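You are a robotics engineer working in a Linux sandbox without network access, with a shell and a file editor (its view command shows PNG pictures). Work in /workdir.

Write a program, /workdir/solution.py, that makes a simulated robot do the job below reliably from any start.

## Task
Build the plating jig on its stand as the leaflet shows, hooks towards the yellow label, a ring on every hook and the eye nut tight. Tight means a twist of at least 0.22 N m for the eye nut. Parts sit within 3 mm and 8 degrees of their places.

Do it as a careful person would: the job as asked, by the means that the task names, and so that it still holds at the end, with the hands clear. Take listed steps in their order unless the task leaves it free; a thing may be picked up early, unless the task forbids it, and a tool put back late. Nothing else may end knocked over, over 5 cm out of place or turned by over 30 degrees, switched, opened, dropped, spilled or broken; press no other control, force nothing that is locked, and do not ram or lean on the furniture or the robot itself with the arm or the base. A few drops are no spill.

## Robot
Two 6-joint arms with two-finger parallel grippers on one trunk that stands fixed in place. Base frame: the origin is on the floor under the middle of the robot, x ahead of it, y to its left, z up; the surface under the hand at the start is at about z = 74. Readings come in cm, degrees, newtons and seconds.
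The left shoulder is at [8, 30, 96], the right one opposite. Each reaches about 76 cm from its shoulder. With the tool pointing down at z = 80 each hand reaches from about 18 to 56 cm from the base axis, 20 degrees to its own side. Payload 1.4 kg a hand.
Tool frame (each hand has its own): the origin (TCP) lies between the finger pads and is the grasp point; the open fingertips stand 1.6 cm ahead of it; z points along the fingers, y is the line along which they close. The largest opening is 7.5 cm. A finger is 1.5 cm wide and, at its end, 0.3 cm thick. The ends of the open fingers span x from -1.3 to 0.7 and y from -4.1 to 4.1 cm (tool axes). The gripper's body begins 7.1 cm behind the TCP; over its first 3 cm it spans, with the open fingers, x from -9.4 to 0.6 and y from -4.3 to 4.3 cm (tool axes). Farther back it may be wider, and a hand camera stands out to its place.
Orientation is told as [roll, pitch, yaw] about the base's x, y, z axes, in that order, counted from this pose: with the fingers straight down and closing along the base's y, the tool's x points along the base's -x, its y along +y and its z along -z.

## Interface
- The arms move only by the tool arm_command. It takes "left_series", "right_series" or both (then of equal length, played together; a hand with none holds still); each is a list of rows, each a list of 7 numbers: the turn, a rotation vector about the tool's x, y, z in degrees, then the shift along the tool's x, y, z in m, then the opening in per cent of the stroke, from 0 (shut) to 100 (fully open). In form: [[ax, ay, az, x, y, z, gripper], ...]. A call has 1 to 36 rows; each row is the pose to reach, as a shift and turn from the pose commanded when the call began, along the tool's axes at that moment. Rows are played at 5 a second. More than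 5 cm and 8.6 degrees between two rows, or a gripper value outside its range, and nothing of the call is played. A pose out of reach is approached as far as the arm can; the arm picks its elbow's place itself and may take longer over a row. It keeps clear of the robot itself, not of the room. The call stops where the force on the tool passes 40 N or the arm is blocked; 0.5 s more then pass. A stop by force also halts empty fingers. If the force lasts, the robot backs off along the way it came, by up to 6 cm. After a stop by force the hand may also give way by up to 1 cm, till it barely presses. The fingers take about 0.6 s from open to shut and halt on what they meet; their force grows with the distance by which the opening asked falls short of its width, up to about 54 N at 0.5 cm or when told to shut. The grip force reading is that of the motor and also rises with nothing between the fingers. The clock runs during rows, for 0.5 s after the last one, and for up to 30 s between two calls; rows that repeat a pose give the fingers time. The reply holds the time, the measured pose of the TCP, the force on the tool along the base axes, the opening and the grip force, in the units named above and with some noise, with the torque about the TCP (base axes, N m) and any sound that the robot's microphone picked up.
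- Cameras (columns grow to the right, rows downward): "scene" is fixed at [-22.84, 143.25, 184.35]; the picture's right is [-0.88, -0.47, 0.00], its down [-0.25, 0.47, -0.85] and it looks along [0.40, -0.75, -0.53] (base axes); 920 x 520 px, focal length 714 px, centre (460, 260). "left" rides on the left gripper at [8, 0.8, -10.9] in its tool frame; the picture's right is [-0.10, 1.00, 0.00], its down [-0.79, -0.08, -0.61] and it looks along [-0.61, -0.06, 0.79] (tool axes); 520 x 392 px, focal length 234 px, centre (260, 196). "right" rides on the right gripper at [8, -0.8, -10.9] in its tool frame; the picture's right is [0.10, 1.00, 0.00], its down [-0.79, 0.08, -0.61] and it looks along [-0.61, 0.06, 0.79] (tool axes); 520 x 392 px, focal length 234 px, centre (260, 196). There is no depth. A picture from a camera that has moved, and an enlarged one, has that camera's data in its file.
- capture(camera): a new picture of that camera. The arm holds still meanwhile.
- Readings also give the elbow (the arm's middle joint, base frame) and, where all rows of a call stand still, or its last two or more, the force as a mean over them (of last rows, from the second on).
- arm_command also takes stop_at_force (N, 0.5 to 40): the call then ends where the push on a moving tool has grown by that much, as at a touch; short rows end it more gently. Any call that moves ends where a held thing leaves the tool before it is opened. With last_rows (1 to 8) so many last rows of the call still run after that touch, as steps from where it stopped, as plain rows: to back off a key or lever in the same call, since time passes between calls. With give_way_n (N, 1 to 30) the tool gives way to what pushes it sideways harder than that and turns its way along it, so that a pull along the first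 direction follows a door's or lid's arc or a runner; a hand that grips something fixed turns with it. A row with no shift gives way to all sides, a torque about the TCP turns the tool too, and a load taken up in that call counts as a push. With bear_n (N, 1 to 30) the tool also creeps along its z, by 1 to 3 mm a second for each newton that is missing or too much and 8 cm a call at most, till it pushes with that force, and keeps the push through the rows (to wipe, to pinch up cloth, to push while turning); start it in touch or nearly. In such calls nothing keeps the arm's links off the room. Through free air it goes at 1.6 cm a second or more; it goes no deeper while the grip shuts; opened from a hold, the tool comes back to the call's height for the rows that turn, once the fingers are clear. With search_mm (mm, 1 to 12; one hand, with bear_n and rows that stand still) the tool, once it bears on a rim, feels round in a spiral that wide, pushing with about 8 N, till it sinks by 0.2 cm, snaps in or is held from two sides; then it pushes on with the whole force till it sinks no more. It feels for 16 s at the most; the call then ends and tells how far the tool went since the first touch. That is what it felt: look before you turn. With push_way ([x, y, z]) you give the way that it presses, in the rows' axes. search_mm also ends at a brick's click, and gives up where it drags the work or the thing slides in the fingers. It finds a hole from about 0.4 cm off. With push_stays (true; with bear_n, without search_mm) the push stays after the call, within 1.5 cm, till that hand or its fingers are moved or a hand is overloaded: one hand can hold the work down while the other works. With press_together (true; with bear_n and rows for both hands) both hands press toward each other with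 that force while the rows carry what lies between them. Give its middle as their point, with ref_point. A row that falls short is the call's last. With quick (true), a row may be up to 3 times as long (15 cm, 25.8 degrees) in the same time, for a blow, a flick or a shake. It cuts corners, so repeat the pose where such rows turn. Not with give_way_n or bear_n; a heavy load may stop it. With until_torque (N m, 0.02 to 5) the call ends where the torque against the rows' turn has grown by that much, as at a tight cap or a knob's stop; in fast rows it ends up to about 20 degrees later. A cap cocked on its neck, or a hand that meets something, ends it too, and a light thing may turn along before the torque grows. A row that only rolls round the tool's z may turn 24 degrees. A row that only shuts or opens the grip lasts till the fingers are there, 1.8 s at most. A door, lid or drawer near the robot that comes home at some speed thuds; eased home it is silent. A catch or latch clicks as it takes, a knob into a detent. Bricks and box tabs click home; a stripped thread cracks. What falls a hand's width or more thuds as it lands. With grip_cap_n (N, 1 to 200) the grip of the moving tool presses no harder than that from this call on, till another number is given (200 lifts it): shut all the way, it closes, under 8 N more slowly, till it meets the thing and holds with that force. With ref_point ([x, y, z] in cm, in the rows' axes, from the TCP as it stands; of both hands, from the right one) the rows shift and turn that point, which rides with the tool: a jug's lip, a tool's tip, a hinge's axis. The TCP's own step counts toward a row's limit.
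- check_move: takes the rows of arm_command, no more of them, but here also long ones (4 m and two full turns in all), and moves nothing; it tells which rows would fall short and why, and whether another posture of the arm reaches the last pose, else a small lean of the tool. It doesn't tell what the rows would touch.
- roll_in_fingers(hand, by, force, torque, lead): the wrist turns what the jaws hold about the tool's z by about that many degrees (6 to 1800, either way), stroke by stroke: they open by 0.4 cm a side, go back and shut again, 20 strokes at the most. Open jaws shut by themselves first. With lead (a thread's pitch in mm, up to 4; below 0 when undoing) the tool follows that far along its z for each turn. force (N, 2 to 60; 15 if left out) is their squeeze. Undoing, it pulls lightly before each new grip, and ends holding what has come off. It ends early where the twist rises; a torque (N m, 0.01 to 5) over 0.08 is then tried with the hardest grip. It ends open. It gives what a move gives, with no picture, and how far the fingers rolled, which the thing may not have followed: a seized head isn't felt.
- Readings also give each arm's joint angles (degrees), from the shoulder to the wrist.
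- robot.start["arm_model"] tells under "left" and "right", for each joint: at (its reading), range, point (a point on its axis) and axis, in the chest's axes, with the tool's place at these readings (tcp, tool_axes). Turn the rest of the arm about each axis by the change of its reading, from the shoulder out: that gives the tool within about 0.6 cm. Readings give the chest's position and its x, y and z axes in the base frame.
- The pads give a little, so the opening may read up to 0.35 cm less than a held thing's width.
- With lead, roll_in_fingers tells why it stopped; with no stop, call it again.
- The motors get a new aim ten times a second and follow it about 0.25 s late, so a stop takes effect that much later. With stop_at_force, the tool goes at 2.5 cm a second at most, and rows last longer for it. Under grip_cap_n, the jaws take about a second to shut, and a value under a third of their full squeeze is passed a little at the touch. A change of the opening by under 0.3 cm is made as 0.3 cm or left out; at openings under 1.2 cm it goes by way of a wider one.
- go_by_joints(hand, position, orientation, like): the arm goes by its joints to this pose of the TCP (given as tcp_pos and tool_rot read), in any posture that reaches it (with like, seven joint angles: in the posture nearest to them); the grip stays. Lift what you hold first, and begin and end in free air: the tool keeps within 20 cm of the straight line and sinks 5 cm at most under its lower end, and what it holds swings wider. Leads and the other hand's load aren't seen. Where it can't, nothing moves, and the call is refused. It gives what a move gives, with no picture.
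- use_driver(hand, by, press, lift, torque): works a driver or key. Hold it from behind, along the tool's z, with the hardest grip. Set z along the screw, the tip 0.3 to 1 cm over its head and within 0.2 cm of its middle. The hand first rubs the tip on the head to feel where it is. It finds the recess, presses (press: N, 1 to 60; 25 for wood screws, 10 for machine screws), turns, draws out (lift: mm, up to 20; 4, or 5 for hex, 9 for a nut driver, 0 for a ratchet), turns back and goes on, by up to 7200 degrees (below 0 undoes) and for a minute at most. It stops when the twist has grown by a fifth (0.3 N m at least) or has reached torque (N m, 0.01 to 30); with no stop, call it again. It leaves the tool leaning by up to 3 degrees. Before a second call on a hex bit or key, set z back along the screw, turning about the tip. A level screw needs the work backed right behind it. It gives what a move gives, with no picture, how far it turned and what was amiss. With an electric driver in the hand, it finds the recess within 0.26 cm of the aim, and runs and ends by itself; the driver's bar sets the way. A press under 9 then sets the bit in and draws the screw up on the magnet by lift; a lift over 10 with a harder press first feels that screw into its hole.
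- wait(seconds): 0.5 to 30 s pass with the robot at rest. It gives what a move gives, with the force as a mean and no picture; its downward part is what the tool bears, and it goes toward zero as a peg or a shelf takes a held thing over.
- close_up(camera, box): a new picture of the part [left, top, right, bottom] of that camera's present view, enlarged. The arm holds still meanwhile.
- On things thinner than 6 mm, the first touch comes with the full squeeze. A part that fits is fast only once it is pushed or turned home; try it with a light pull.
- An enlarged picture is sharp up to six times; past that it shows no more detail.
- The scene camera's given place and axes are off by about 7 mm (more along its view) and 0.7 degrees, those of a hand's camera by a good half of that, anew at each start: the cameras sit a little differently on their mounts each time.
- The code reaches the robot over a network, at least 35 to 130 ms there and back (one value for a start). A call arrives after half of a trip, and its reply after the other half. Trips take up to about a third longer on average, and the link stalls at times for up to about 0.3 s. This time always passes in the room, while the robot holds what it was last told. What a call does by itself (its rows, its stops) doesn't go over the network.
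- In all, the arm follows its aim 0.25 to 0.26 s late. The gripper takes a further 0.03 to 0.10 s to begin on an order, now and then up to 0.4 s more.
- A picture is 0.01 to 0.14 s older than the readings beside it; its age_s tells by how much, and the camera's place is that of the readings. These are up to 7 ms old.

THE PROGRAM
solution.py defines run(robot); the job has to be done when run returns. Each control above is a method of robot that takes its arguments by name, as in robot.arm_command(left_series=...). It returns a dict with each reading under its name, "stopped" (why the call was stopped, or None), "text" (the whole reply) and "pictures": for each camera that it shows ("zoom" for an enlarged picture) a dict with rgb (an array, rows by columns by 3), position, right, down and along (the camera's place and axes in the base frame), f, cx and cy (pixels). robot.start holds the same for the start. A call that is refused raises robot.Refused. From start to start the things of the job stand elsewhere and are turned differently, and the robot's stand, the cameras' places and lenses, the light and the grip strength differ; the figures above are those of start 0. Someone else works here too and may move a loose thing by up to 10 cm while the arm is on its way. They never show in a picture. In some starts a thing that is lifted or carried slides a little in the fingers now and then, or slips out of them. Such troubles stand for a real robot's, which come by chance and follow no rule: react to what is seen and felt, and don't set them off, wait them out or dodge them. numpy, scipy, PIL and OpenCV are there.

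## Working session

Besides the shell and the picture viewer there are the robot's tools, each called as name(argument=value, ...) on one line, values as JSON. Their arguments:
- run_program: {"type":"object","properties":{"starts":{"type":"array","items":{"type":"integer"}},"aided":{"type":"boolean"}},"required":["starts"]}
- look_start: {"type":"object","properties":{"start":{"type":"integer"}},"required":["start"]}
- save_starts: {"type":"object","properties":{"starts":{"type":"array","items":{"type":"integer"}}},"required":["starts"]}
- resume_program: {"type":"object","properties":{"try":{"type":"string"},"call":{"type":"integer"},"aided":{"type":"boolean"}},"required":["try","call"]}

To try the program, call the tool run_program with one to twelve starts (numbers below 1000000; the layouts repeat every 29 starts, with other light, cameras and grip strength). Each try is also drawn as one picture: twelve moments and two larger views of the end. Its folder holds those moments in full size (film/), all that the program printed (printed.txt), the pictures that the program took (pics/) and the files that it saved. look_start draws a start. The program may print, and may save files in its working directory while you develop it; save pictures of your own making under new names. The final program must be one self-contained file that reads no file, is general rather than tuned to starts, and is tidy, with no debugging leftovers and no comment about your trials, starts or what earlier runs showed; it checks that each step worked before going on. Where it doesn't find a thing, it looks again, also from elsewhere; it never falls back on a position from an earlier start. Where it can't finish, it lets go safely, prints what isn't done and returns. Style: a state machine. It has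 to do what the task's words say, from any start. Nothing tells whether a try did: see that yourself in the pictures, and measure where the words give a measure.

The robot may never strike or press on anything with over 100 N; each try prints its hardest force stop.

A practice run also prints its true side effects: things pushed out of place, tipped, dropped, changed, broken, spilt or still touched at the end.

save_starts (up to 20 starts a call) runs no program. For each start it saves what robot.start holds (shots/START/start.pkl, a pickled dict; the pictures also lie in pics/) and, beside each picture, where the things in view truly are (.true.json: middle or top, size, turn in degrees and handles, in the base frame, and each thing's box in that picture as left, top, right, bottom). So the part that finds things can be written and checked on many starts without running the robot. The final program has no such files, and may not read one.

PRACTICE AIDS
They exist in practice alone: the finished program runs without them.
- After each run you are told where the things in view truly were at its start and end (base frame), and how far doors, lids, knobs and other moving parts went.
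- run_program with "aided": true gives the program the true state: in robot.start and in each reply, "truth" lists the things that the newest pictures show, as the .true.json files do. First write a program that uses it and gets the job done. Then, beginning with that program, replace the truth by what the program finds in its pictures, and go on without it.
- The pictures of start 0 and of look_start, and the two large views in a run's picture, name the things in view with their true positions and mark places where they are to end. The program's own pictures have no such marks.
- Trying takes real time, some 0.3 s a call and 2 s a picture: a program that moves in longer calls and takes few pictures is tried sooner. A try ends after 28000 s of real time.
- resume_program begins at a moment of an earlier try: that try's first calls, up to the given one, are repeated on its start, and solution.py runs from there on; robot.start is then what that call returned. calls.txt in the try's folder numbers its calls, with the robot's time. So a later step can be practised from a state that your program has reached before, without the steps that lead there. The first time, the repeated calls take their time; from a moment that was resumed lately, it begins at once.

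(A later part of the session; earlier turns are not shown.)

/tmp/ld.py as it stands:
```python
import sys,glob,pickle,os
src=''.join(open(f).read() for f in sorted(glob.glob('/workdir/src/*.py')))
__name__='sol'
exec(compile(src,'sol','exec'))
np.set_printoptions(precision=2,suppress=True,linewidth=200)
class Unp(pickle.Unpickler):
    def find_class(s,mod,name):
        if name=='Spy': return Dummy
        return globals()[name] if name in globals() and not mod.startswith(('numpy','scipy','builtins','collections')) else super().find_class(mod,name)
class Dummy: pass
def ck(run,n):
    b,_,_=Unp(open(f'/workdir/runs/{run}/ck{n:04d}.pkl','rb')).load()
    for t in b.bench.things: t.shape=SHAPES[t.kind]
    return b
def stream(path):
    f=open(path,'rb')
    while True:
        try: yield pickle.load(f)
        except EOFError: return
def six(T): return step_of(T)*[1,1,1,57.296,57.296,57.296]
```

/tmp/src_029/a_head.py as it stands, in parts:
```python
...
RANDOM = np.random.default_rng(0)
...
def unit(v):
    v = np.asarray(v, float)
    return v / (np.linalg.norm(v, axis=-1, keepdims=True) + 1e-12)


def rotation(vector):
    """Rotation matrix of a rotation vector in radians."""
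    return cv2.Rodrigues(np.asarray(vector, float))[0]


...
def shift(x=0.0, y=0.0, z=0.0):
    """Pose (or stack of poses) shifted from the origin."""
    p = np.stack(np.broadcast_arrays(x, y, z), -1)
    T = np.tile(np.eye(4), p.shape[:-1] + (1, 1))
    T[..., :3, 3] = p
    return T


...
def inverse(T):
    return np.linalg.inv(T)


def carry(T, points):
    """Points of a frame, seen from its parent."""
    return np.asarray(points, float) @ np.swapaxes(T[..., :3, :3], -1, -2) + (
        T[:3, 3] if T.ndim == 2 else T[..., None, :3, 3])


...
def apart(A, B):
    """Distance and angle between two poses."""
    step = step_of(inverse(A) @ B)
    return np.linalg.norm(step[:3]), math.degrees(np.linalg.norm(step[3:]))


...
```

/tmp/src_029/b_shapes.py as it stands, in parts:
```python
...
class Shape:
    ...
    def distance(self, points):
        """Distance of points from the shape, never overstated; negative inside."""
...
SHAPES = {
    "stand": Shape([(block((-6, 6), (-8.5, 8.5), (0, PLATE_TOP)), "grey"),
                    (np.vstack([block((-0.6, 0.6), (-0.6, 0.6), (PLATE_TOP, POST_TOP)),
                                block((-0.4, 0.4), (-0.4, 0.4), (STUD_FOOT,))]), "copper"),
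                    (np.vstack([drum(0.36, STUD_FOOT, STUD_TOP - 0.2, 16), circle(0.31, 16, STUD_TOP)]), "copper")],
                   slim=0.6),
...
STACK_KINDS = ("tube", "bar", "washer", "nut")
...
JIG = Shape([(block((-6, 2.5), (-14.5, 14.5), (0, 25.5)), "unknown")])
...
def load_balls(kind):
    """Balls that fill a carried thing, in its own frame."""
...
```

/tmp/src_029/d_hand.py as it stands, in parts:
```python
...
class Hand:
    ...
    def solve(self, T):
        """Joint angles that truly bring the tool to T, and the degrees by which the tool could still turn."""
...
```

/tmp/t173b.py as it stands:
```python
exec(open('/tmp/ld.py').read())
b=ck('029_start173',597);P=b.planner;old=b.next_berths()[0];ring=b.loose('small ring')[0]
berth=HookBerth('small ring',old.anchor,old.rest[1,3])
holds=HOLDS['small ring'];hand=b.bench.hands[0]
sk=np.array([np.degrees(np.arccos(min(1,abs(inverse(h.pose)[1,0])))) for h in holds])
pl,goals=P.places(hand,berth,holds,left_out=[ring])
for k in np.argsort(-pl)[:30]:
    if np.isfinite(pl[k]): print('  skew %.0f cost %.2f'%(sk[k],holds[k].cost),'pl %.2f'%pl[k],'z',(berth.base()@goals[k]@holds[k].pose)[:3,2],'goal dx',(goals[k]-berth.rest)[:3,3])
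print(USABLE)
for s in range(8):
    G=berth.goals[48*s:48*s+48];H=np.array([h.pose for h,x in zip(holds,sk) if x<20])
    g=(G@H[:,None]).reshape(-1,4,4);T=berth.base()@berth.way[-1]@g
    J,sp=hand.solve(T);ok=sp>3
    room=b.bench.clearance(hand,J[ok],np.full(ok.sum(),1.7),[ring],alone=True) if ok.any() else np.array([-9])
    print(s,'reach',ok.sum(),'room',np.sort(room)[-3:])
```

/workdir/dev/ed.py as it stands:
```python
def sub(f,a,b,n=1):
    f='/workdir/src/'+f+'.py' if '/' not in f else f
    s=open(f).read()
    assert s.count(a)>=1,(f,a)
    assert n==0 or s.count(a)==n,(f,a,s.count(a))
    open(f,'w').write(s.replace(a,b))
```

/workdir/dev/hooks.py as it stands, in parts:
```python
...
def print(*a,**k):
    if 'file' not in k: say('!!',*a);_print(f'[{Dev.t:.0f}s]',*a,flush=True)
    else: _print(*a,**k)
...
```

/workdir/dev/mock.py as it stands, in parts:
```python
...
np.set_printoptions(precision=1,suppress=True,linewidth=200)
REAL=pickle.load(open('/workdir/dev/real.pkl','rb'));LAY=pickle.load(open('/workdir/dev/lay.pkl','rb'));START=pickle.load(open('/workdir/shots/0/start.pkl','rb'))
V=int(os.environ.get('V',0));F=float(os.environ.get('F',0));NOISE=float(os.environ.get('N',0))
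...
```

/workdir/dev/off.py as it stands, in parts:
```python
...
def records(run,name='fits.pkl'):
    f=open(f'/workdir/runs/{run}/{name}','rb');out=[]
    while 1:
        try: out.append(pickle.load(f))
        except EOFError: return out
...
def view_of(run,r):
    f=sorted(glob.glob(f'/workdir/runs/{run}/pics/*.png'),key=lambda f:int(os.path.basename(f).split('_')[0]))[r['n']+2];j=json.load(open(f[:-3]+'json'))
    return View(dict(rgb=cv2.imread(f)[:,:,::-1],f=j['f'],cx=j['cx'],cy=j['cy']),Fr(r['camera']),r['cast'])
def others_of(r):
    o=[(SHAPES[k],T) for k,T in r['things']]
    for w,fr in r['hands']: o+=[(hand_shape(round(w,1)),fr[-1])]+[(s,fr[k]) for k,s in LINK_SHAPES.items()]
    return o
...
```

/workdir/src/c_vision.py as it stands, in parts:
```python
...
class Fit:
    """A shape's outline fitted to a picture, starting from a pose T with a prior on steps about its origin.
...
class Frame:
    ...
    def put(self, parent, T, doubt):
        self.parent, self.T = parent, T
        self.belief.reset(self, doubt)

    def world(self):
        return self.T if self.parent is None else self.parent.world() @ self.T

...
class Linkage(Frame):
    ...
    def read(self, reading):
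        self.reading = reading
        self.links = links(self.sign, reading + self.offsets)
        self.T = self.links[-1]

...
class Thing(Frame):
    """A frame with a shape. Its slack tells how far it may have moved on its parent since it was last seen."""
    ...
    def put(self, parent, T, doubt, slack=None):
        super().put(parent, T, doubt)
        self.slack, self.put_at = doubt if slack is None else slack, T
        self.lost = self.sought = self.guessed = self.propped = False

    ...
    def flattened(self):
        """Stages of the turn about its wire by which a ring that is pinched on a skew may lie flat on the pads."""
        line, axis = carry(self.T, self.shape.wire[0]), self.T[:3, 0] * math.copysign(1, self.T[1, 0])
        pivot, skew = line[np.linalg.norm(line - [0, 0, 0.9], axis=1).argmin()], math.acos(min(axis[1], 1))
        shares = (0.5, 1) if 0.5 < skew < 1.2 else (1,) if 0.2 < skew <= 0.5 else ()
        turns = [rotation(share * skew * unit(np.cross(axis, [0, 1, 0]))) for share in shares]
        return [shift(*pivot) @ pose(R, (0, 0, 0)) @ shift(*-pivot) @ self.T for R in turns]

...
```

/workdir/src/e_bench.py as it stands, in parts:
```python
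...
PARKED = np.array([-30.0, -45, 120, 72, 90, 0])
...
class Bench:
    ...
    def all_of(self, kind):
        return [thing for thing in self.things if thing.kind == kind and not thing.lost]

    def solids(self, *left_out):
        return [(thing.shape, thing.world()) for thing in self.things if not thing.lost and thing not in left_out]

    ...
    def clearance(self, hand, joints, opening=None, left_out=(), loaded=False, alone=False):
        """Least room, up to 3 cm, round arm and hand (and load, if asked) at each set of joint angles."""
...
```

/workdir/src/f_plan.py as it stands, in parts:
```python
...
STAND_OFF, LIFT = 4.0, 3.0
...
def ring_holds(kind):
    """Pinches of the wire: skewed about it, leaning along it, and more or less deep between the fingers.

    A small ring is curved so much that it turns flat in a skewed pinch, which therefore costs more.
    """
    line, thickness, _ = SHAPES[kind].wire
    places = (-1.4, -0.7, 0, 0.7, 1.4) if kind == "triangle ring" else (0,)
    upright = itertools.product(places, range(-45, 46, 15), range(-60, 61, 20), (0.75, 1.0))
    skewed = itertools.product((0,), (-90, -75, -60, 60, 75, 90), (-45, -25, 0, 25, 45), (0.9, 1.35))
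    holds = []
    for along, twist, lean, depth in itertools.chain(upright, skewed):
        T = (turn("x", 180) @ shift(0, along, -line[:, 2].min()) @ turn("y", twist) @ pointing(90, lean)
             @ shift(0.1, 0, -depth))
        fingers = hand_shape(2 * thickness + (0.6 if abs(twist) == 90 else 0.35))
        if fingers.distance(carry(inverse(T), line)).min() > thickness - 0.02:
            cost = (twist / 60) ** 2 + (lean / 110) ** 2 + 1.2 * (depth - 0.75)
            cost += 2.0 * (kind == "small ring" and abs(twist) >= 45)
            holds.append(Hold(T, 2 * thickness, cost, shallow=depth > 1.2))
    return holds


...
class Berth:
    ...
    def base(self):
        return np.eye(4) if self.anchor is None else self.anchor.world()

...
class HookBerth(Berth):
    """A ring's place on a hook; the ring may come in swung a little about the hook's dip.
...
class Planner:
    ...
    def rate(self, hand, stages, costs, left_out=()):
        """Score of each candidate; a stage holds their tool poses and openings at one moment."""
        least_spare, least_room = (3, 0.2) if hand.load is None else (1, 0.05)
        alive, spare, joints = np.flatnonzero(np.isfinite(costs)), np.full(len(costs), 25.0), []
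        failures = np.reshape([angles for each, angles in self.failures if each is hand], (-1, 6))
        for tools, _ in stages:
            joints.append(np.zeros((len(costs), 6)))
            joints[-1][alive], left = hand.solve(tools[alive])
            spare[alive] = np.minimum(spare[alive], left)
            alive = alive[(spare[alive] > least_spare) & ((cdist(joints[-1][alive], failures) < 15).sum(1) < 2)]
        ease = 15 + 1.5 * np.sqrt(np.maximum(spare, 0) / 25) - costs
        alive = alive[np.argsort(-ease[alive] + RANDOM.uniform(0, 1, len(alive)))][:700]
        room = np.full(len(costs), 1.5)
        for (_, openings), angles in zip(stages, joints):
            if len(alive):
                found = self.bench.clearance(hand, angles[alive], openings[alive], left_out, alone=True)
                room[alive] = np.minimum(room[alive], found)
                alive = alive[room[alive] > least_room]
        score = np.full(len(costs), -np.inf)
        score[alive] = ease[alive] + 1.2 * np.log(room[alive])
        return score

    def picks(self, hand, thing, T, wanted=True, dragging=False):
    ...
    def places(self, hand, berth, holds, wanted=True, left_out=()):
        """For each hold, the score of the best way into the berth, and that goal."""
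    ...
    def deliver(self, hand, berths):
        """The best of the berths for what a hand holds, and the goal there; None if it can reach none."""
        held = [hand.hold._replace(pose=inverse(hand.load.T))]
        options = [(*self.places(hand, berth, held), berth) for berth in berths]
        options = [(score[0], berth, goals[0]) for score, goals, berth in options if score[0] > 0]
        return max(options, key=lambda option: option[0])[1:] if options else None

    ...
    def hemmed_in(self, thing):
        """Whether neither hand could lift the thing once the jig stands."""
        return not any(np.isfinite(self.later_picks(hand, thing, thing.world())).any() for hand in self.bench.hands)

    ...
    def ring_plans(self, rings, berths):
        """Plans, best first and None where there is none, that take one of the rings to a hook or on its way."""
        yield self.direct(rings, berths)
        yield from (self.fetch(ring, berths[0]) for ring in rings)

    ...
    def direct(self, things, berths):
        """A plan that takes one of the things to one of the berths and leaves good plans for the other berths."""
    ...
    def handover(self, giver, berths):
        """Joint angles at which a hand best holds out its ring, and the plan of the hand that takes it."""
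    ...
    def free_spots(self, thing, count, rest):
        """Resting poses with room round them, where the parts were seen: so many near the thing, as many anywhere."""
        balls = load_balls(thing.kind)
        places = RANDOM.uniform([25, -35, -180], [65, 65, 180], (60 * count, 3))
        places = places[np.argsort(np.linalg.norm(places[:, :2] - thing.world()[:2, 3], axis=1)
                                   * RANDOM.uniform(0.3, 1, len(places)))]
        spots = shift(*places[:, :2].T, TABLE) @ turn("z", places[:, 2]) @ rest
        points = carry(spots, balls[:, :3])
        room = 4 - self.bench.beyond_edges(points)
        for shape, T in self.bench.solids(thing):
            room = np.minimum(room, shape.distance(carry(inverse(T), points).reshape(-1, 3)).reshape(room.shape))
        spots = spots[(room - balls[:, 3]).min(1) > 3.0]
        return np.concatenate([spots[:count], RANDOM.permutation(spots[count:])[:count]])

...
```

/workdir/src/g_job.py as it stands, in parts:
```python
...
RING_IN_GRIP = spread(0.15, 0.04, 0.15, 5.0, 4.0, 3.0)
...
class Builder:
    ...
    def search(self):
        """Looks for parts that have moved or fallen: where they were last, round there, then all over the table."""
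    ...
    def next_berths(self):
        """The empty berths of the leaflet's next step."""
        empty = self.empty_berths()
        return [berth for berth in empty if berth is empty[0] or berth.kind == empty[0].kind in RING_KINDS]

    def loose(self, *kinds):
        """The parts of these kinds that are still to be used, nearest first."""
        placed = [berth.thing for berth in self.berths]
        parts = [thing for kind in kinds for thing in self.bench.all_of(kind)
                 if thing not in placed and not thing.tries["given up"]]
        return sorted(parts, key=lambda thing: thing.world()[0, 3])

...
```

```bash
cd /workdir && cat >> /tmp/t173b.py <<'EOF'
print()
for s in (0,3,5,6,7):
    G=berth.goals[48*s:48*s+48];H=np.array([h.pose for h,x in zip(holds,sk) if x<35])
    g=(G@H[:,None]).reshape(-1,4,4);way=berth.base()@berth.way;last=way[-1]@g
    stages=[(last,1.7)]+[(m@g,0.4) for m in way[::-1]]+[(last@shift(z=-STAND_OFF),1.7)]
    SP=np.array([hand.solve(T)[1] for T,_ in stages]);ok=SP.min(0)>3
    R=np.array([b.bench.clearance(hand,hand.solve(T[ok])[0],np.full(ok.sum(),w),[ring],alone=True) for T,w in stages])
    o=np.argsort(-R.min(0))[:2];o2=np.argsort(-R[0])[:1]
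    print(s,(SP>3).sum(1),ok.sum())
    for k in [*o,*o2]: print('    ',R[:,k],'z',last[ok][k][:3,2],'tip',(inverse(berth.base()@berth.dip)@last[ok][k]@shift(z=1.6))[:3,3])
EOF
python /tmp/t173b.py | tail -21; grep -n "def hand_balls" -A22 src/b_shapes.py; sed -n 108,135p src/b_shapes.py
```

```text
0 [273 273 257 258 267 275 214] 188
     [0.1  0.23 0.48 0.57 0.84 1.78 0.96] z [ 0.27  0.83 -0.49] tip [ 0.16 -0.85 -0.6 ]
     [0.08 0.2  0.6  0.53 0.91 1.77 1.7 ] z [ 0.51  0.73 -0.45] tip [ 0.3  -0.9  -0.57]
     [0.1  0.23 0.48 0.57 0.84 1.78 0.96] z [ 0.27  0.83 -0.49] tip [ 0.16 -0.85 -0.6 ]
3 [409 409 389 394 398 421 343] 320
     [0.19 0.39 0.24 0.24 0.38 1.19 1.59] z [ 0.44 -0.21 -0.87] tip [ 0.65  1.2  -1.25]
     [0.15 0.41 0.29 0.29 0.5  1.33 1.83] z [ 0.44 -0.21 -0.87] tip [ 0.53  1.25 -1.03]
     [0.19 0.39 0.24 0.24 0.38 1.19 1.59] z [ 0.44 -0.21 -0.87] tip [ 0.65  1.2  -1.25]
5 [486 486 474 472 476 482 422] 397
     [0.32 0.32 0.3  0.3  0.44 1.44 1.98] z [ 0.33 -0.01 -0.94] tip [ 0.4   1.2  -0.74]
     [0.32 0.32 0.3  0.3  0.32 1.32 1.74] z [ 0.33 -0.01 -0.94] tip [ 0.49  1.2  -0.98]
     [0.38 0.45 0.23 0.23 0.39 1.12 1.75] z [ 0.43 -0.26 -0.86] tip [ 0.72  1.15 -1.21]
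6 [538 538 524 519 526 529 475] 453
     [0.37 0.44 0.35 0.35 0.41 1.27 2.11] z [ 0.42 -0.27 -0.86] tip [ 0.67  1.2  -0.97]
     [0.32 0.32 0.3  0.31 0.47 1.38 1.89] z [ 0.44 -0.01 -0.9 ] tip [ 0.53  1.2  -0.69]
     [0.37 0.5  0.29 0.29 0.29 1.12 1.9 ] z [ 0.42 -0.27 -0.86] tip [ 0.79  1.13 -1.18]
7 [580 580 573 573 577 576 519] 500
     [0.33 0.3  0.3  0.31 0.53 1.33 1.83] z [ 0.55 -0.02 -0.83] tip [ 0.64  1.2  -0.62]
     [0.32 0.32 0.3  0.3  0.39 1.15 1.59] z [ 0.55 -0.02 -0.83] tip [ 0.79  1.2  -0.82]
     [0.33 0.3  0.3  0.31 0.53 1.33 1.83] z [ 0.55 -0.02 -0.83] tip [ 0.64  1.2  -0.62]
186:def hand_balls(sign):
187-    """Balls that fill the shut hand, in the tool's frame: centre, radius, extra room wanted, and way of opening."""
188-    rows = ((1.45, (-0.45, 0.45), 0.12, 0.17, 0), (0.7, (-1.1, -0.35, 0.38), 0.18, 0.22, 0),
189-            (-0.3, (-1.9, -0.8, 0.3), 0.27, 0.3, 0), (-1.5, (-2.9, -1.3, 0.25), 0.37, 0.4, 0.1),
190-            (-3.0, (-4.0, -2.0, -0.1), 0.8, 0.7, 0.1), (-4.7, (-5.2, -2.8, -0.4), 1.25, 1.0, 0.2),
191-            (-6.4, (-8.2, -5.4, -2.8, -0.5), 1.5, 1.2, 0.2))
192-    balls = [(x, side * y, z, radius, room, side) for z, xs, y, radius, room in rows for x in xs for side in (1, -1)]
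193-    balls += [(x, y, -8.05, 1.1, 0.2, 0) for x in (-8.5, -5.8, -3.0, -0.4) for y in (-3.5, -1.75, 0, 1.75, 3.5)]
194-    balls += [(-HAND_OFFSET, 0, -11.5, 3.3, 0.5, 0), (-HAND_OFFSET, 0, -HAND, 3.8, 0.8, 0), (2, 0, -12, 0.9, 0.3, 0),
195-              (5, 0, -12, 0.9, 0.3, 0), (8.8, 0.8 * sign, -11.9, 1.7, 0.2, 0)]
196-    return np.array(balls)
197-
198-
199-ARM_BALLS = {1: np.array([(0, 0, z, 4.2, 1.0) for z in (14, 20, UPPER_ARM)]),
200-             2: np.array([(x, 0, FOREARM_RISE, 3.8, 1.0) for x in (4, 9, 14, 19, FOREARM)]),
201-             3: np.array([(4, 0, -WRIST, 3.3, 1.0)])}
202-
203-
204-@lru_cache(maxsize=None)
205-def load_balls(kind):
206-    """Balls that fill a carried thing, in its own frame."""
207-    if kind == "bar":
208-        balls = [(0, y, 0.75, 0.7) for y in np.linspace(-12.4, 12.4, 19)] + [(0, 0, 0.8, 0.8)]
PLATE_TOP, POST_TOP, STUD_FOOT, STUD_TOP = 1.6, 24.0, 24.4, 26.2
TUBE_LENGTH, HUB_HEIGHT, WASHER_HEIGHT, EYE_CENTRE = 6.0, 1.6, 0.5, 3.35
HOOK_PLACES = (-12.0, -4.0, 4.0, 12.0)
HOOK_PROFILE = ((-0.5, 1.04), (-1.59, 1.04), (-2.18, 0.42), (-2.88, 0.42), (-3.68, 1.28))
DIP_X, DIP_Z = -2.53, 0.42
SLOT_PITCH, ROW_PITCH, RACK_FLOOR, RACK_TOP = 4.2, 7.8, 0.94, 2.1


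def bar_pieces():
    section = [(x * a, 0.74 + z * b) for x, z in ((0.52, 0.54), (0.45, 0.61)) for a in (1, -1) for b in (1, -1)]
    hub = [block((-half, half), (-half, half), zs) for half, zs in ((1.38, (0.09, 1.53)), (1.2, (0, HUB_HEIGHT)))]
    pieces = [(np.vstack(hub), "green")]
    pieces += [(np.array([(x, sign * y, z) for x, z in section for y in (1.4, 13.0)]), "green") for sign in (1, -1)]
    for place in HOOK_PLACES:
        for stretch in zip(HOOK_PROFILE, HOOK_PROFILE[1:]):
            corners = [(x, place + y, z - down) for x, z in stretch for y in (-0.28, 0.28) for down in (0, 0.27)]
            pieces.append((np.array(corners), "mirror"))
    return pieces


def rack_pieces():
    pieces = [(block((-8.47, 8.47), (-11.97, 11.97), (0, RACK_FLOOR)), "wood")]
    for slot in (np.arange(4) - 1.5) * SLOT_PITCH:
        pieces += [(block((slot + side * 0.32, slot + side * 0.84), (-11.2, 11.2), (RACK_FLOOR, RACK_TOP)), "wood")
                   for side in (1, -1)]
    return pieces
```

```bash
cd /workdir && cat > /tmp/e2.py <<'EOF'
import sys;sys.path.insert(0,'/workdir/dev')
from ed import sub
sub('f_plan','''        alive = alive[np.argsort(-ease[alive] + RANDOM.uniform(0, 1, len(alive)))][:700]
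        room = np.full(len(costs), 1.5)
        for (_, openings), angles in zip(stages, joints):
            if len(alive):
                found = self.bench.clearance(hand, angles[alive], openings[alive], left_out, alone=True)
                room[alive] = np.minimum(room[alive], found)
                alive = alive[room[alive] > least_room]
        score = np.full(len(costs), -np.inf)
        score[alive] = ease[alive] + 1.2 * np.log(room[alive])
        return score
''','''        ranked = alive[np.argsort(-ease[alive] + RANDOM.uniform(0, 1, len(alive)))]
        room, score = np.full(len(costs), 1.5), np.full(len(costs), -np.inf)
        for batch in range(1 + len(costs) // 5000):
            alive = ranked[700 * batch:700 * (batch + 1)] if np.isfinite(score).sum() < 40 else ranked[:0]
            for (_, openings), angles in zip(stages, joints):
                if len(alive):
                    found = self.bench.clearance(hand, angles[alive], openings[alive], left_out, alone=True)
                    room[alive] = np.minimum(room[alive], found)
                    alive = alive[room[alive] > least_room]
            score[alive] = ease[alive] + 1.2 * np.log(room[alive])
        return score
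''')
sub('f_plan','''        for shape, T in self.bench.solids(thing):
            room = np.minimum(room, shape.distance(carry(inverse(T), points).reshape(-1, 3)).reshape(room.shape))
''','''        for shape, T in self.bench.solids(thing) + [(JIG, stand.world()) for stand in self.bench.all_of("stand")]:
            room = np.minimum(room, shape.distance(carry(inverse(T), points).reshape(-1, 3)).reshape(room.shape))
''')
EOF
python /tmp/e2.py
cat > /tmp/sm.py <<'EOF'
exec(open('/tmp/ld.py').read())
import time,re
def skew(h): return np.degrees(np.arccos(min(1,abs(inverse(h.pose)[1,0]))))
for run in sys.argv[1:]:
    run=run.split('/')[-1];log=open(f'/workdir/runs/{run}/log.txt').read()
    m=re.search(r'c(\d+)\]   plan \w+ small ring',log)
    if not m: continue
    try: b=ck(run,int(m[1]))
    except Exception as e: print(run,'no ck');continue
    for t in b.bench.things: t.put_at=t.T
    P=b.planner;t0=time.time()
    for k,x in enumerate(b.berths):
        if x.kind=='small ring': b.berths[k]=HookBerth('small ring',x.anchor,x.rest[1,3])
    out=[]
    for i in range(4):
        berths=b.next_berths();rings=b.loose('small ring')
        if not berths or berths[0].kind!='small ring': break
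        p=P.direct(rings,berths)
        if p is None: out.append('NONE');break
        sc,g=P.places(p.hand,p.berth,[p.hold],left_out=[p.thing]);k=np.argmin(np.abs(p.berth.goals-g[0]).max((1,2)))//48
        out.append(f'{p.hand.side[0]}{p.berth.rest[1,3]:+.0f} sk{skew(p.hold):.0f} sw{[0,-7,7,-14,14,-21,-28,-35][k]}')
        p.thing.put(p.berth.anchor,p.berth.rest,p.berth.slack);p.berth.thing=p.thing
    print(run,int(run[-3:])%29,b.bench.all_of('stand')[0].world()[:2,3].round(),' | '.join(out),f'{time.time()-t0:.0f}s',flush=True)
EOF
nproc; ls -d runs/029_* runs/027_* runs/024_start14[2-8] | OMP_NUM_THREADS=1 xargs -P 4 -n 8 timeout 200 python /tmp/sm.py
```

```text
2
027_start163 18 [55.  8.] r-12 sk0 sw0 | r-4 sk15 sw0 | r+12 sk45 sw0 | l+4 sk30 sw-28 17s
027_start155 10 [54. 14.] r-12 sk0 sw0 | r-4 sk15 sw0 | l+4 sk15 sw0 | l+12 sk15 sw-7 21s
024_start142 26 [50. 24.] r-12 sk0 sw0 | r-4 sk15 sw0 | l+12 sk15 sw-7 | l+4 sk15 sw-7 24s
029_start171 26 [50. 24.] r-12 sk0 sw0 | r-4 sk15 sw0 | l+12 sk15 sw-7 | l+4 sk15 sw-7 25s
027_start164 19 [50. 19.] r-12 sk0 sw0 | r-4 sk15 sw0 | l+4 sk15 sw0 | l+12 sk15 sw-7 23s
024_start143 27 [55. 18.] r-12 sk0 sw0 | r-4 sk15 sw0 | l+12 sk15 sw-7 | l+4 sk15 sw0 21s
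027_start156 11 [49. 14.] r-12 sk0 sw0 | r-4 sk15 sw0 | l+4 sk15 sw0 | l+12 sk15 sw-7 23s
029_start172 27 [55. 19.] r-12 sk0 sw0 | r-4 sk15 sw0 | l+4 sk15 sw0 | l+12 sk15 sw-7 20s
027_start157 12 [59.  4.] r-12 sk15 sw0 | r-4 sk15 sw0 | NONE 10s
027_start165 20 [60. 14.] r-12 sk15 sw0 | r-4 sk15 sw-7 | r+12 sk45 sw0 | l+4 sk15 sw-28 14s
024_start144 28 [50. 44.] r-12 sk15 sw0 | l+12 sk15 sw0 | l-4 sk15 sw0 | l+4 sk0 sw-21 17s
029_start173 28 [50. 44.] r-12 sk0 sw0 | l+12 sk15 sw0 | l-4 sk15 sw0 | l+4 sk0 sw-21 17s
027_start158 13 [54.  4.] r-12 sk15 sw0 | r-4 sk15 sw0 | r+12 sk15 sw-14 | l+4 sk45 sw-14 13s
024_start145 0 [60.  7.] r-12 sk15 sw0 | r-4 sk15 sw0 | r+12 sk45 sw0 | l+4 sk45 sw-7 11s
029_start174 0 [59.  7.] r-12 sk0 sw0 | r-4 sk15 sw0 | r+12 sk45 sw0 | l+4 sk45 sw-7 11s
029_start166 21 [54. 18.] r-12 sk0 sw0 | r-4 sk15 sw0 | l+12 sk15 sw-7 | l+4 sk15 sw0 21s
027_start159 14 [44. 19.] r-12 sk0 sw0 | r-4 sk15 sw0 | l+4 sk0 sw-7 | l+12 sk0 sw-7 26s
024_start146 1 [54. 19.] r-12 sk0 sw0 | r-4 sk15 sw0 | l+4 sk15 sw0 | l+12 sk15 sw-7 22s
029_start175 1 [54. 19.] r-12 sk0 sw0 | r-4 sk15 sw0 | l+12 sk15 sw-7 | l+4 sk15 sw0 23s
029_start167 22 [50. 23.] r-12 sk0 sw0 | r-4 sk15 sw0 | l+12 sk15 sw0 | l+4 sk15 sw-7 23s
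027_start161 16 [59.  4.] r-12 sk15 sw0 | r-4 sk15 sw0 | NONE 9s
024_start147 2 [50. 19.] r-12 sk0 sw0 | r-4 sk15 sw0 | l+4 sk0 sw-7 | l+12 sk15 sw-7 23s
029_start168 23 [53.  9.] r-12 sk0 sw0 | r-4 sk15 sw0 | l+12 sk15 sw0 | l+4 sk45 sw0 19s
029_start176 2 [50. 18.] r-12 sk0 sw0 | r-4 sk15 sw0 | l+4 sk0 sw-7 | l+12 sk15 sw-7 24s
027_start162 17 [49. 14.] r-12 sk0 sw0 | r-4 sk15 sw0 | l+4 sk0 sw-7 | l+12 sk15 sw-7 23s
029_start169 24 [60.  8.] r-12 sk15 sw0 | r-4 sk15 sw0 | r+12 sk45 sw0 | l+4 sk45 sw-7 12s
024_start148 3 [54.  9.] r-12 sk0 sw0 | r-4 sk15 sw0 | l+4 sk15 sw-28 | l+12 sk15 sw-14 17s
029_start177 3 [54.  9.] r-12 sk0 sw0 | r-4 sk15 sw0 | l+12 sk15 sw-14 | l+4 sk45 sw0 14s
029_start170 25 [55. 13.] r-12 sk0 sw0 | r-4 sk15 sw0 | l+4 sk15 sw0 | l+12 sk15 sw-7 11s
027_start154 9 [49.  9.] r-12 sk0 sw0 | r-4 sk15 sw0 | l+4 sk15 sw0 | r+12 sk15 sw-14 11s
```

```bash
cd /workdir && cat > /tmp/fl.py <<'EOF'
exec(open('/workdir/dev/off.py').read())
class Th: pass
def skew(T): return np.degrees(np.arccos(min(1,abs(T[1,0]))))
for run in sys.argv[1:]:
    run=run.split('/')[-1];n=0;hit=[]
    for r in records(run):
        if not(r['held'] and 'ring' in r['kind']): continue
        tool=min((fr[-1] for w,fr in r['hands']),key=lambda T:apart(T,r['T'])[0]);w=min(r['hands'],key=lambda h:apart(h[1][-1],r['T'])[0])[0]
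        t=Th();t.T=inverse(tool)@r['T'];t.shape=SHAPES[r['kind']]
        st=[t.T]+Thing.flattened(t)
        if len(st)==1: continue
        v=view_of(run,r);o=others_of(r);F=[Fit(v,t.shape,tool@T,o,r['prior']) for T in st];n+=1
        m=[f.quality*(f.count>=24 and f.surprise<20) for f in F];sw=max(m)>max(m[0]+0.08,0.66)
        if sw or (r['kind']=='small ring' and skew(t.T)>30): print(run,'p%d'%r['n'],r['kind'][:5],'w',w,'skew %.0f'%skew(t.T),' '.join(f'[q{f.quality:.2f} n{f.count} s{f.surprise:.0f} ->{skew(inverse(tool)@f.pose):.0f}]' for f in F),'SWITCH %d'%np.argmax(m) if sw else '',flush=True)
    print(run,'checked',n)
EOF
ls -d runs/029_start1{69,74,77,68,70,66,73,71} | OMP_NUM_THREADS=1 xargs -P 4 -n 1 timeout 200 python /tmp/fl.py | sort -s -k1,1
```

```text
029_start166 p69 large w 0.42 skew 30 [q0.40 n40 s12 ->16] [q0.94 n35 s6 ->8] [q0.75 n53 s6 ->6] SWITCH 1
029_start166 p104 trian w 0.35 skew 12 [q0.64 n42 s6 ->11] [q0.88 n26 s1 ->1] SWITCH 1
029_start166 p108 trian w 0.35 skew 15 [q0.68 n41 s12 ->13] [q0.81 n26 s1 ->1] SWITCH 1
029_start166 p112 trian w 0.35 skew 13 [q0.64 n39 s0 ->13] [q0.88 n24 s6 ->2] SWITCH 1
029_start166 p208 small w 0.35 skew 15 [q0.32 n19 s2 ->12] [q0.75 n28 s1 ->2] SWITCH 1
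029_start166 checked 41
029_start168 p227 small w 0.35 skew 45 [q0.61 n111 s18 ->28] [q0.91 n70 s3 ->24] [q0.60 n60 s24 ->16] SWITCH 1
029_start168 checked 23
029_start169 p118 trian w 0.36 skew 29 [q0.59 n145 s3 ->29] [q0.73 n139 s3 ->16] [q0.52 n135 s5 ->1] SWITCH 1
029_start169 p182 small w 0.36 skew 15 [q0.61 n74 s10 ->5] [q1.00 n29 s1 ->2] SWITCH 1
029_start169 p204 small w 0.45 skew 45 [q0.91 n141 s2 ->44] [q0.60 n134 s13 ->38] [q0.18 n108 s2 ->6] 
029_start169 p206 small w 0.34 skew 44 [q0.49 n107 s6 ->44] [q0.71 n106 s4 ->20] [q0.75 n114 s6 ->2] SWITCH 2
029_start169 p208 small w 0.34 skew 44 [q0.00 n58 s3 ->44] [q0.42 n31 s0 ->22] [q0.61 n46 s25 ->6] 
029_start169 p210 small w 0.34 skew 44 [q0.45 n103 s5 ->43] [q0.66 n103 s7 ->19] [q0.86 n102 s4 ->3] SWITCH 2
029_start169 p212 small w 0.34 skew 44 [q0.03 n65 s7 ->45] [q0.38 n26 s5 ->20] [q0.72 n43 s18 ->6] SWITCH 2
029_start169 p214 small w 0.34 skew 44 [q0.61 n104 s8 ->41] [q0.64 n122 s4 ->20] [q0.85 n105 s9 ->5] SWITCH 2
029_start169 p216 small w 0.34 skew 43 [q0.00 n50 s2 ->44] [q0.35 n23 s4 ->19] [q0.62 n32 s8 ->5] 
029_start169 p218 small w 0.34 skew 43 [q0.50 n106 s2 ->38] [q0.90 n101 s15 ->9] [q0.92 n101 s5 ->6] SWITCH 2
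029_start169 p220 small w 0.34 skew 37 [q0.05 n47 s1 ->35] [q0.62 n21 s5 ->13] [q0.74 n31 s6 ->6] SWITCH 2
029_start169 p221 small w 0.34 skew 37 [q0.57 n102 s7 ->34] [q0.92 n93 s14 ->8] [q0.92 n93 s5 ->5] SWITCH 1
029_start169 p222 small w 0.34 skew 37 [q0.00 n57 s0 ->38] [q0.68 n44 s11 ->10] [q0.70 n47 s5 ->7] SWITCH 2
029_start169 p224 small w 0.34 skew 37 [q0.52 n103 s12 ->27] [q0.85 n96 s16 ->8] [q0.85 n98 s8 ->6] SWITCH 1
029_start169 p226 small w 0.34 skew 37 [q0.00 n40 s7 ->34] [q0.75 n40 s15 ->9] [q0.94 n32 s3 ->5] SWITCH 2
029_start169 p228 small w 0.34 skew 37 [q0.50 n103 s7 ->31] [q0.78 n91 s13 ->9] [q0.83 n92 s7 ->6] SWITCH 2
029_start169 p230 small w 0.34 skew 37 [q0.00 n38 s8 ->42] [q0.65 n37 s15 ->8] [q0.88 n32 s3 ->5] SWITCH 2
029_start169 p232 small w 0.33 skew 37 [q0.73 n122 s10 ->33] [q0.83 n121 s5 ->14] [q0.84 n122 s4 ->4] SWITCH 2
029_start169 p234 small w 0.33 skew 31 [q0.42 n60 s12 ->19] [q0.90 n48 s16 ->6] [q0.92 n48 s5 ->6] SWITCH 2
029_start169 p236 small w 0.33 skew 31 [q0.90 n135 s3 ->26] [q0.89 n134 s1 ->11] [q0.90 n136 s1 ->5] 
029_start169 p238 small w 0.33 skew 31 [q0.37 n70 s25 ->18] [q0.84 n57 s23 ->8] [q0.94 n54 s7 ->6] SWITCH 2
029_start169 p239 small w 0.33 skew 31 [q0.48 n105 s21 ->19] [q0.93 n89 s38 ->6] [q0.98 n81 s8 ->5] SWITCH 2
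029_start169 p240 small w 0.33 skew 31 [q0.56 n105 s31 ->13] [q0.83 n126 s16 ->6] [q0.85 n130 s4 ->7] SWITCH 2
029_start169 p241 small w 0.33 skew 31 [q0.41 n103 s16 ->18] [q0.85 n92 s21 ->6] [q0.90 n87 s5 ->4] SWITCH 2
029_start169 p242 small w 0.33 skew 31 [q0.41 n114 s27 ->13] [q0.72 n138 s18 ->4] [q0.73 n138 s2 ->3] SWITCH 2
029_start169 p243 small w 0.33 skew 31 [q0.73 n103 s11 ->19] [q0.69 n86 s4 ->9] [q0.96 n81 s4 ->3] SWITCH 2
029_start169 p244 small w 0.33 skew 31 [q0.79 n124 s18 ->27] [q0.80 n129 s14 ->17] [q0.95 n113 s2 ->2] SWITCH 2
029_start169 p245 small w 0.33 skew 24 [q0.31 n56 s3 ->24] [q0.80 n75 s18 ->3] SWITCH 1
029_start169 p254 small w 0.43 skew 45 [q0.92 n136 s2 ->43] [q0.65 n135 s10 ->37] [q0.66 n50 s12 ->11] 
029_start169 p256 small w 0.42 skew 43 [q0.83 n110 s2 ->42] [q0.57 n114 s4 ->22] [q0.47 n106 s5 ->2] 
029_start169 p258 small w 0.42 skew 42 [q0.77 n62 s8 ->39] [q0.31 n26 s2 ->22] [q0.04 n29 s1 ->1] 
029_start169 p259 small w 0.4 skew 40 [q0.87 n101 s4 ->36] [q0.69 n103 s6 ->25] [q0.57 n102 s7 ->5] 
029_start169 p260 small w 0.4 skew 37 [q0.81 n63 s4 ->35] [q0.52 n31 s15 ->22] [q0.29 n60 s8 ->3] 
029_start169 checked 72
029_start170 p284 small w 0.37 skew 45 [q0.88 n147 s4 ->40] [q0.63 n140 s14 ->35] [q0.47 n91 s6 ->7] 
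029_start170 p286 small w 0.37 skew 40 [q0.86 n124 s6 ->38] [q0.75 n124 s3 ->21] [q0.48 n124 s11 ->3] 
029_start170 p288 small w 0.37 skew 39 [q0.77 n62 s13 ->35] [q0.41 n46 s14 ->22] [q0.03 n55 s3 ->1] 
029_start170 p289 small w 0.37 skew 36 [q0.90 n112 s1 ->34] [q0.76 n112 s4 ->22] [q0.60 n110 s11 ->6] 
029_start170 p290 small w 0.37 skew 35 [q0.83 n63 s5 ->33] [q0.61 n38 s16 ->23] [q0.22 n66 s4 ->1] 
029_start170 checked 32
029_start171 p242 small w 0.35 skew 15 [q0.89 n28 s4 ->8] [q0.97 n38 s2 ->2] SWITCH 1
029_start171 p253 small w 0.35 skew 15 [q0.71 n97 s6 ->16] [q0.79 n107 s14 ->13] SWITCH 1
029_start171 checked 35
029_start173 p158 trian w 0.35 skew 30 [q0.69 n35 s14 ->20] [q0.88 n25 s5 ->13] [q0.00 n1 s0 ->0] SWITCH 1
029_start173 p188 trian w 0.35 skew 30 [q0.55 n40 s2 ->23] [q0.73 n56 s1 ->18] [q0.00 n1 s0 ->0] SWITCH 1
029_start173 checked 34
029_start174 p148 trian w 0.36 skew 15 [q0.81 n129 s11 ->5] [q0.89 n97 s1 ->3] SWITCH 1
029_start174 p219 small w 0.34 skew 15 [q0.62 n16 s0 ->14] [q0.71 n28 s15 ->4] SWITCH 1
029_start174 p224 small w 0.45 skew 45 [q0.89 n141 s1 ->41] [q0.66 n134 s11 ->37] [q0.32 n109 s3 ->6] 
029_start174 p226 small w 0.42 skew 41 [q0.81 n111 s3 ->39] [q0.84 n112 s2 ->21] [q0.62 n112 s2 ->1] 
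029_start174 p228 small w 0.42 skew 40 [q0.76 n50 s29 ->34] [q0.56 n34 s10 ->23] [q0.00 n40 s0 ->1] 
029_start174 p229 small w 0.39 skew 34 [q0.85 n104 s4 ->30] [q0.78 n104 s3 ->20] [q0.61 n109 s3 ->1] 
029_start174 p230 small w 0.39 skew 31 [q0.75 n48 s4 ->29] [q0.65 n37 s31 ->24] [q0.04 n51 s1 ->2] 
029_start174 p235 small w 0.36 skew 45 [q0.20 n124 s9 ->47] [q0.96 n104 s5 ->15] [q0.93 n104 s17 ->14] SWITCH 1
029_start174 p237 small w 0.34 skew 45 [q0.05 n74 s5 ->44] [q0.91 n68 s9 ->12] [q0.84 n70 s10 ->11] SWITCH 1
029_start174 p239 small w 0.34 skew 45 [q0.00 n73 s7 ->48] [q0.88 n72 s10 ->11] [q0.88 n72 s8 ->10] SWITCH 1
029_start174 p241 small w 0.34 skew 45 [q0.00 n82 s4 ->43] [q0.88 n68 s10 ->10] [q0.88 n69 s7 ->9] SWITCH 2
029_start174 p243 small w 0.34 skew 45 [q0.31 n85 s20 ->26] [q0.81 n69 s10 ->10] [q0.84 n68 s5 ->9] SWITCH 2
029_start174 p245 small w 0.34 skew 45 [q0.21 n106 s24 ->42] [q0.83 n64 s10 ->10] [q0.85 n67 s6 ->9] SWITCH 2
029_start174 p247 small w 0.34 skew 45 [q0.00 n73 s10 ->43] [q0.81 n63 s10 ->9] [q0.80 n71 s3 ->9] SWITCH 1
029_start174 p248 small w 0.34 skew 45 [q0.60 n110 s37 ->17] [q0.83 n110 s10 ->9] [q0.93 n104 s4 ->7] SWITCH 2
029_start174 p249 small w 0.34 skew 45 [q0.59 n148 s19 ->25] [q0.88 n151 s10 ->8] [q0.89 n153 s2 ->6] SWITCH 2
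029_start174 p251 small w 0.34 skew 27 [q0.29 n75 s5 ->24] [q0.73 n63 s20 ->6] SWITCH 1
029_start174 p253 small w 0.34 skew 27 [q0.27 n40 s3 ->28] [q0.72 n61 s14 ->6] SWITCH 1
029_start174 checked 58
029_start177 p216 small w 0.35 skew 15 [q0.55 n47 s12 ->5] [q0.88 n26 s1 ->2] SWITCH 1
029_start177 p227 small w 0.35 skew 45 [q0.35 n117 s31 ->22] [q0.92 n101 s13 ->11] [q0.88 n101 s6 ->10] SWITCH 1
029_start177 p229 small w 0.35 skew 45 [q0.20 n85 s9 ->37] [q0.81 n68 s15 ->9] [q0.86 n69 s5 ->8] SWITCH 2
029_start177 p231 small w 0.35 skew 45 [q0.07 n77 s5 ->38] [q0.87 n69 s15 ->9] [q0.84 n68 s5 ->8] SWITCH 1
029_start177 p233 small w 0.35 skew 45 [q0.43 n82 s27 ->22] [q0.89 n65 s15 ->8] [q0.88 n64 s3 ->7] SWITCH 1
029_start177 p235 small w 0.35 skew 45 [q0.08 n50 s16 ->28] [q0.86 n65 s14 ->8] [q0.85 n68 s3 ->7] SWITCH 1
029_start177 p237 small w 0.35 skew 45 [q0.05 n50 s18 ->29] [q0.78 n85 s12 ->8] [q0.91 n80 s2 ->6] SWITCH 2
029_start177 p239 small w 0.35 skew 45 [q0.24 n73 s20 ->25] [q0.78 n77 s13 ->7] [q0.86 n78 s3 ->6] SWITCH 2
029_start177 p241 small w 0.35 skew 45 [q0.09 n88 s5 ->36] [q0.69 n61 s15 ->7] [q0.60 n67 s2 ->6] SWITCH 1
029_start177 p243 small w 0.35 skew 45 [q0.12 n98 s7 ->42] [q0.71 n68 s15 ->7] [q0.77 n66 s1 ->6] SWITCH 2
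029_start177 p245 small w 0.35 skew 45 [q0.00 n44 s1 ->47] [q0.71 n66 s13 ->7] [q0.78 n69 s2 ->6] SWITCH 2
029_start177 p246 small w 0.35 skew 45 [q0.28 n141 s24 ->21] [q0.76 n101 s20 ->6] [q0.79 n98 s1 ->6] SWITCH 2
029_start177 p254 small w 0.38 skew 45 [q0.94 n71 s2 ->41] [q0.66 n105 s11 ->30] [q0.00 n101 s0 ->1] 
029_start177 p256 small w 0.38 skew 41 [q0.88 n43 s7 ->38] [q0.43 n76 s9 ->23] [q0.00 n83 s8 ->4] 
029_start177 p257 small w 0.38 skew 38 [q0.83 n42 s4 ->35] [q0.69 n81 s21 ->27] [q0.02 n60 s1 ->1] 
029_start177 checked 39
```

```bash
cd /workdir && cat > /tmp/e3.py <<'EOF'
import sys;sys.path.insert(0,'/workdir/dev')
from ed import sub
sub('c_vision','''        shares = (0.5, 1) if 0.5 < skew < 1.2 else (1,) if 0.2 < skew <= 0.5 else ()
        turns = [rotation(share * skew * unit(np.cross(axis, [0, 1, 0]))) for share in shares]
''','''        turns = [rotation(share * skew * unit(np.cross(axis, [0, 1, 0]))) for share in (0.5, 1) if 0.3 < skew < 1.2]
''')
EOF
python /tmp/e3.py
cat > /tmp/hm.py <<'EOF'
exec(open('/tmp/ld.py').read())
seen=set()
for run in sorted(glob.glob('/workdir/runs/02[479]_*')):
    run=run.split('/')[-1]
    if int(run[-3:])%29 in seen: continue
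    seen.add(int(run[-3:])%29)
    b=ck(run,int(sorted(glob.glob(f'/workdir/runs/{run}/ck*'))[0][-8:-4]));st=b.bench.all_of('stand')[0].world();out=[]
    for t in b.loose(*STACK_KINDS):
        B=load_balls(t.kind);d=(JIG.distance(carry(inverse(st)@shift(z=LIFT)@t.world(),B[:,:3]))-B[:,3]).min()
        if d<1.5: out.append(f'{t.kind} d{d:.1f} {(t.world()-st)[:2,3].round()} hem{int(b.planner.hemmed_in(t))}')
    print(int(run[-3:])%29,out,flush=True)
EOF
OMP_NUM_THREADS=1 timeout 100 python /tmp/hm.py &
cat > /tmp/sm2.py <<'EOF'
exec(open('/tmp/ld.py').read())
import time,re
def skew(T): return np.degrees(np.arccos(min(1,abs(T[1,0]))))
for run in sys.argv[1:]:
    log=open(f'/workdir/runs/{run}/log.txt').read()
    b=ck(run,int(re.search(r'c(\d+)\]   plan \w+ small ring',log)[1]))
    for t in b.bench.things: t.put_at=t.T
    P=b.planner;t0=time.time()
    for k,x in enumerate(b.berths):
        if x.kind=='small ring': b.berths[k]=HookBerth('small ring',x.anchor,x.rest[1,3])
    out=[]
    for i in range(4):
        berths=b.next_berths();rings=b.loose('small ring')
        for h in b.bench.hands: h.joints=PARKED.copy()
        p=next(filter(None,P.ring_plans(rings,berths)));h,r=p.hand,p.thing;berth=p.berth
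        r.put(h.tool,inverse(p.grasp),RING_IN_GRIP);h.load,h.hold=r,p.hold
        s=f'{h.side[0]}{berth.rest[1,3]:+.0f}'
        stages=[r.T]+r.flattened()
        if len(stages)>1 or P.deliver(h,berths) is None:
            for r.T in stages:
                d=P.deliver(h,berths);s+=f' sk{skew(r.T):.0f}:'+('no' if d is None else f'{d[0].rest[1,3]:+.0f}')
            if d is None:
                f=P.handover(h,berths)
                if f is None: s+=' HANDOVER NONE'
                else:
                    q=f[1];h.load=None;r.put(q.hand.tool,inverse(q.grasp),RING_IN_GRIP);q.hand.load,q.hand.hold=r,q.hold
                    d=P.deliver(q.hand,berths);s+=f' ->{q.hand.side[0]} sk{skew(r.T):.0f}:'+('no' if d is None else f'{d[0].rest[1,3]:+.0f}')
            berth=berth if d is None else d[0]
        for h in b.bench.hands: h.load=None
        r.put(berth.anchor,berth.rest,berth.slack);berth.thing=r;out.append(s)
    print(run,int(run[-3:])%29,' | '.join(out),f'{time.time()-t0:.0f}s',flush=True)
EOF
OMP_NUM_THREADS=1 timeout 200 python /tmp/sm2.py 027_start163 027_start157 027_start165 027_start158 029_start174 029_start168 029_start169 029_start177 027_start161; wait
```

```text
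26 ['tube d0.2 [-2. 16.] hem1']
27 ['bar d1.3 [-8. 25.] hem0', 'tube d0.9 [-8. -4.] hem0']
28 []
0 []
1 ['nut d0.4 [-8. 15.] hem0']
2 ['tube d-1.9 [ -4. -14.] hem1', 'bar d-3.2 [ 1. 24.] hem0']
3 []
4 ['washer d-1.2 [ -6. -13.] hem1']
5 []
6 []
7 ['tube d-2.2 [-4. 14.] hem1']
8 ['tube d-3.0 [  1. -10.] hem1', 'bar d0.8 [11. 17.] hem1']
9 ['tube d0.7 [-8.  1.] hem0', 'tube d-2.5 [ -5. -13.] hem1', 'bar d-3.4 [ 3. 24.] hem0']
10 ['tube d-3.0 [ 1. 11.] hem1']
11 ['bar d-1.9 [-6. 25.] hem0', 'nut d-1.5 [ -3. -14.] hem1']
12 ['bar d1.1 [-8. 26.] hem0', 'tube d-0.6 [ -7. -13.] hem1']
13 []
14 ['tube d1.3 [-9. 13.] hem0', 'tube d-2.1 [ -1. -14.] hem1']
15 ['tube d0.8 [-8. 12.] hem0']
16 ['tube d0.5 [-8.  4.] hem0', 'bar d-0.3 [-7. 26.] hem0']
17 ['bar d0.2 [-8. 27.] hem0']
18 ['nut d-2.6 [-4. 14.] hem1']
19 ['bar d-2.3 [-3. 25.] hem0']
20 ['bar d-3.0 [ 0. 15.] hem1']
21 ['bar d-1.1 [ 3. 26.] hem0']
22 []
23 []
24 ['bar d-0.7 [-6. 27.] hem0']
25 ['bar d0.7 [-6. 22.] hem0', 'tube d-1.6 [ -0. -14.] hem1', 'bar d-1.0 [12. 15.] hem1']
027_start163 18 r-12 | r-4 | r+12 sk45:+12 sk23:no sk0:no ->l sk15:+4 | l+12 9s
027_start157 12 r-12 | r-4 | r+4 sk0:no ->l sk15:+12 | r+4 sk15:no ->l sk15:+4 7s
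027_start165 20 r-12 | r-4 | r+12 sk45:+12 sk23:no sk0:no ->l sk15:+4 | r+12 sk45:+12 sk23:no sk0:no ->l sk15:+12 8s
027_start158 13 r-12 | r-4 | r+12 | l+4 sk45:+4 sk23:+4 sk0:+4 6s
029_start174 0 r-12 | r-4 | r+12 sk45:+12 sk23:no sk0:no ->l sk15:+4 | r+12 sk45:+12 sk23:no sk0:no ->l sk15:+12 7s
029_start168 23 r-12 | r-4 | l+12 | l+4 sk45:+4 sk23:+4 sk0:+4 9s
029_start169 24 r-12 | r-4 | r+12 sk45:+12 sk23:no sk0:no ->l sk15:+4 | r+12 sk45:+12 sk23:no sk0:no ->l sk15:+12 7s
029_start177 3 r-12 | r-4 | l+12 | l+4 sk45:+4 sk23:+4 sk0:+4 9s
027_start161 16 r-12 | r-4 | r+4 sk0:no ->l sk15:+12 | r+4 sk15:no ->l sk15:+4 7s
```

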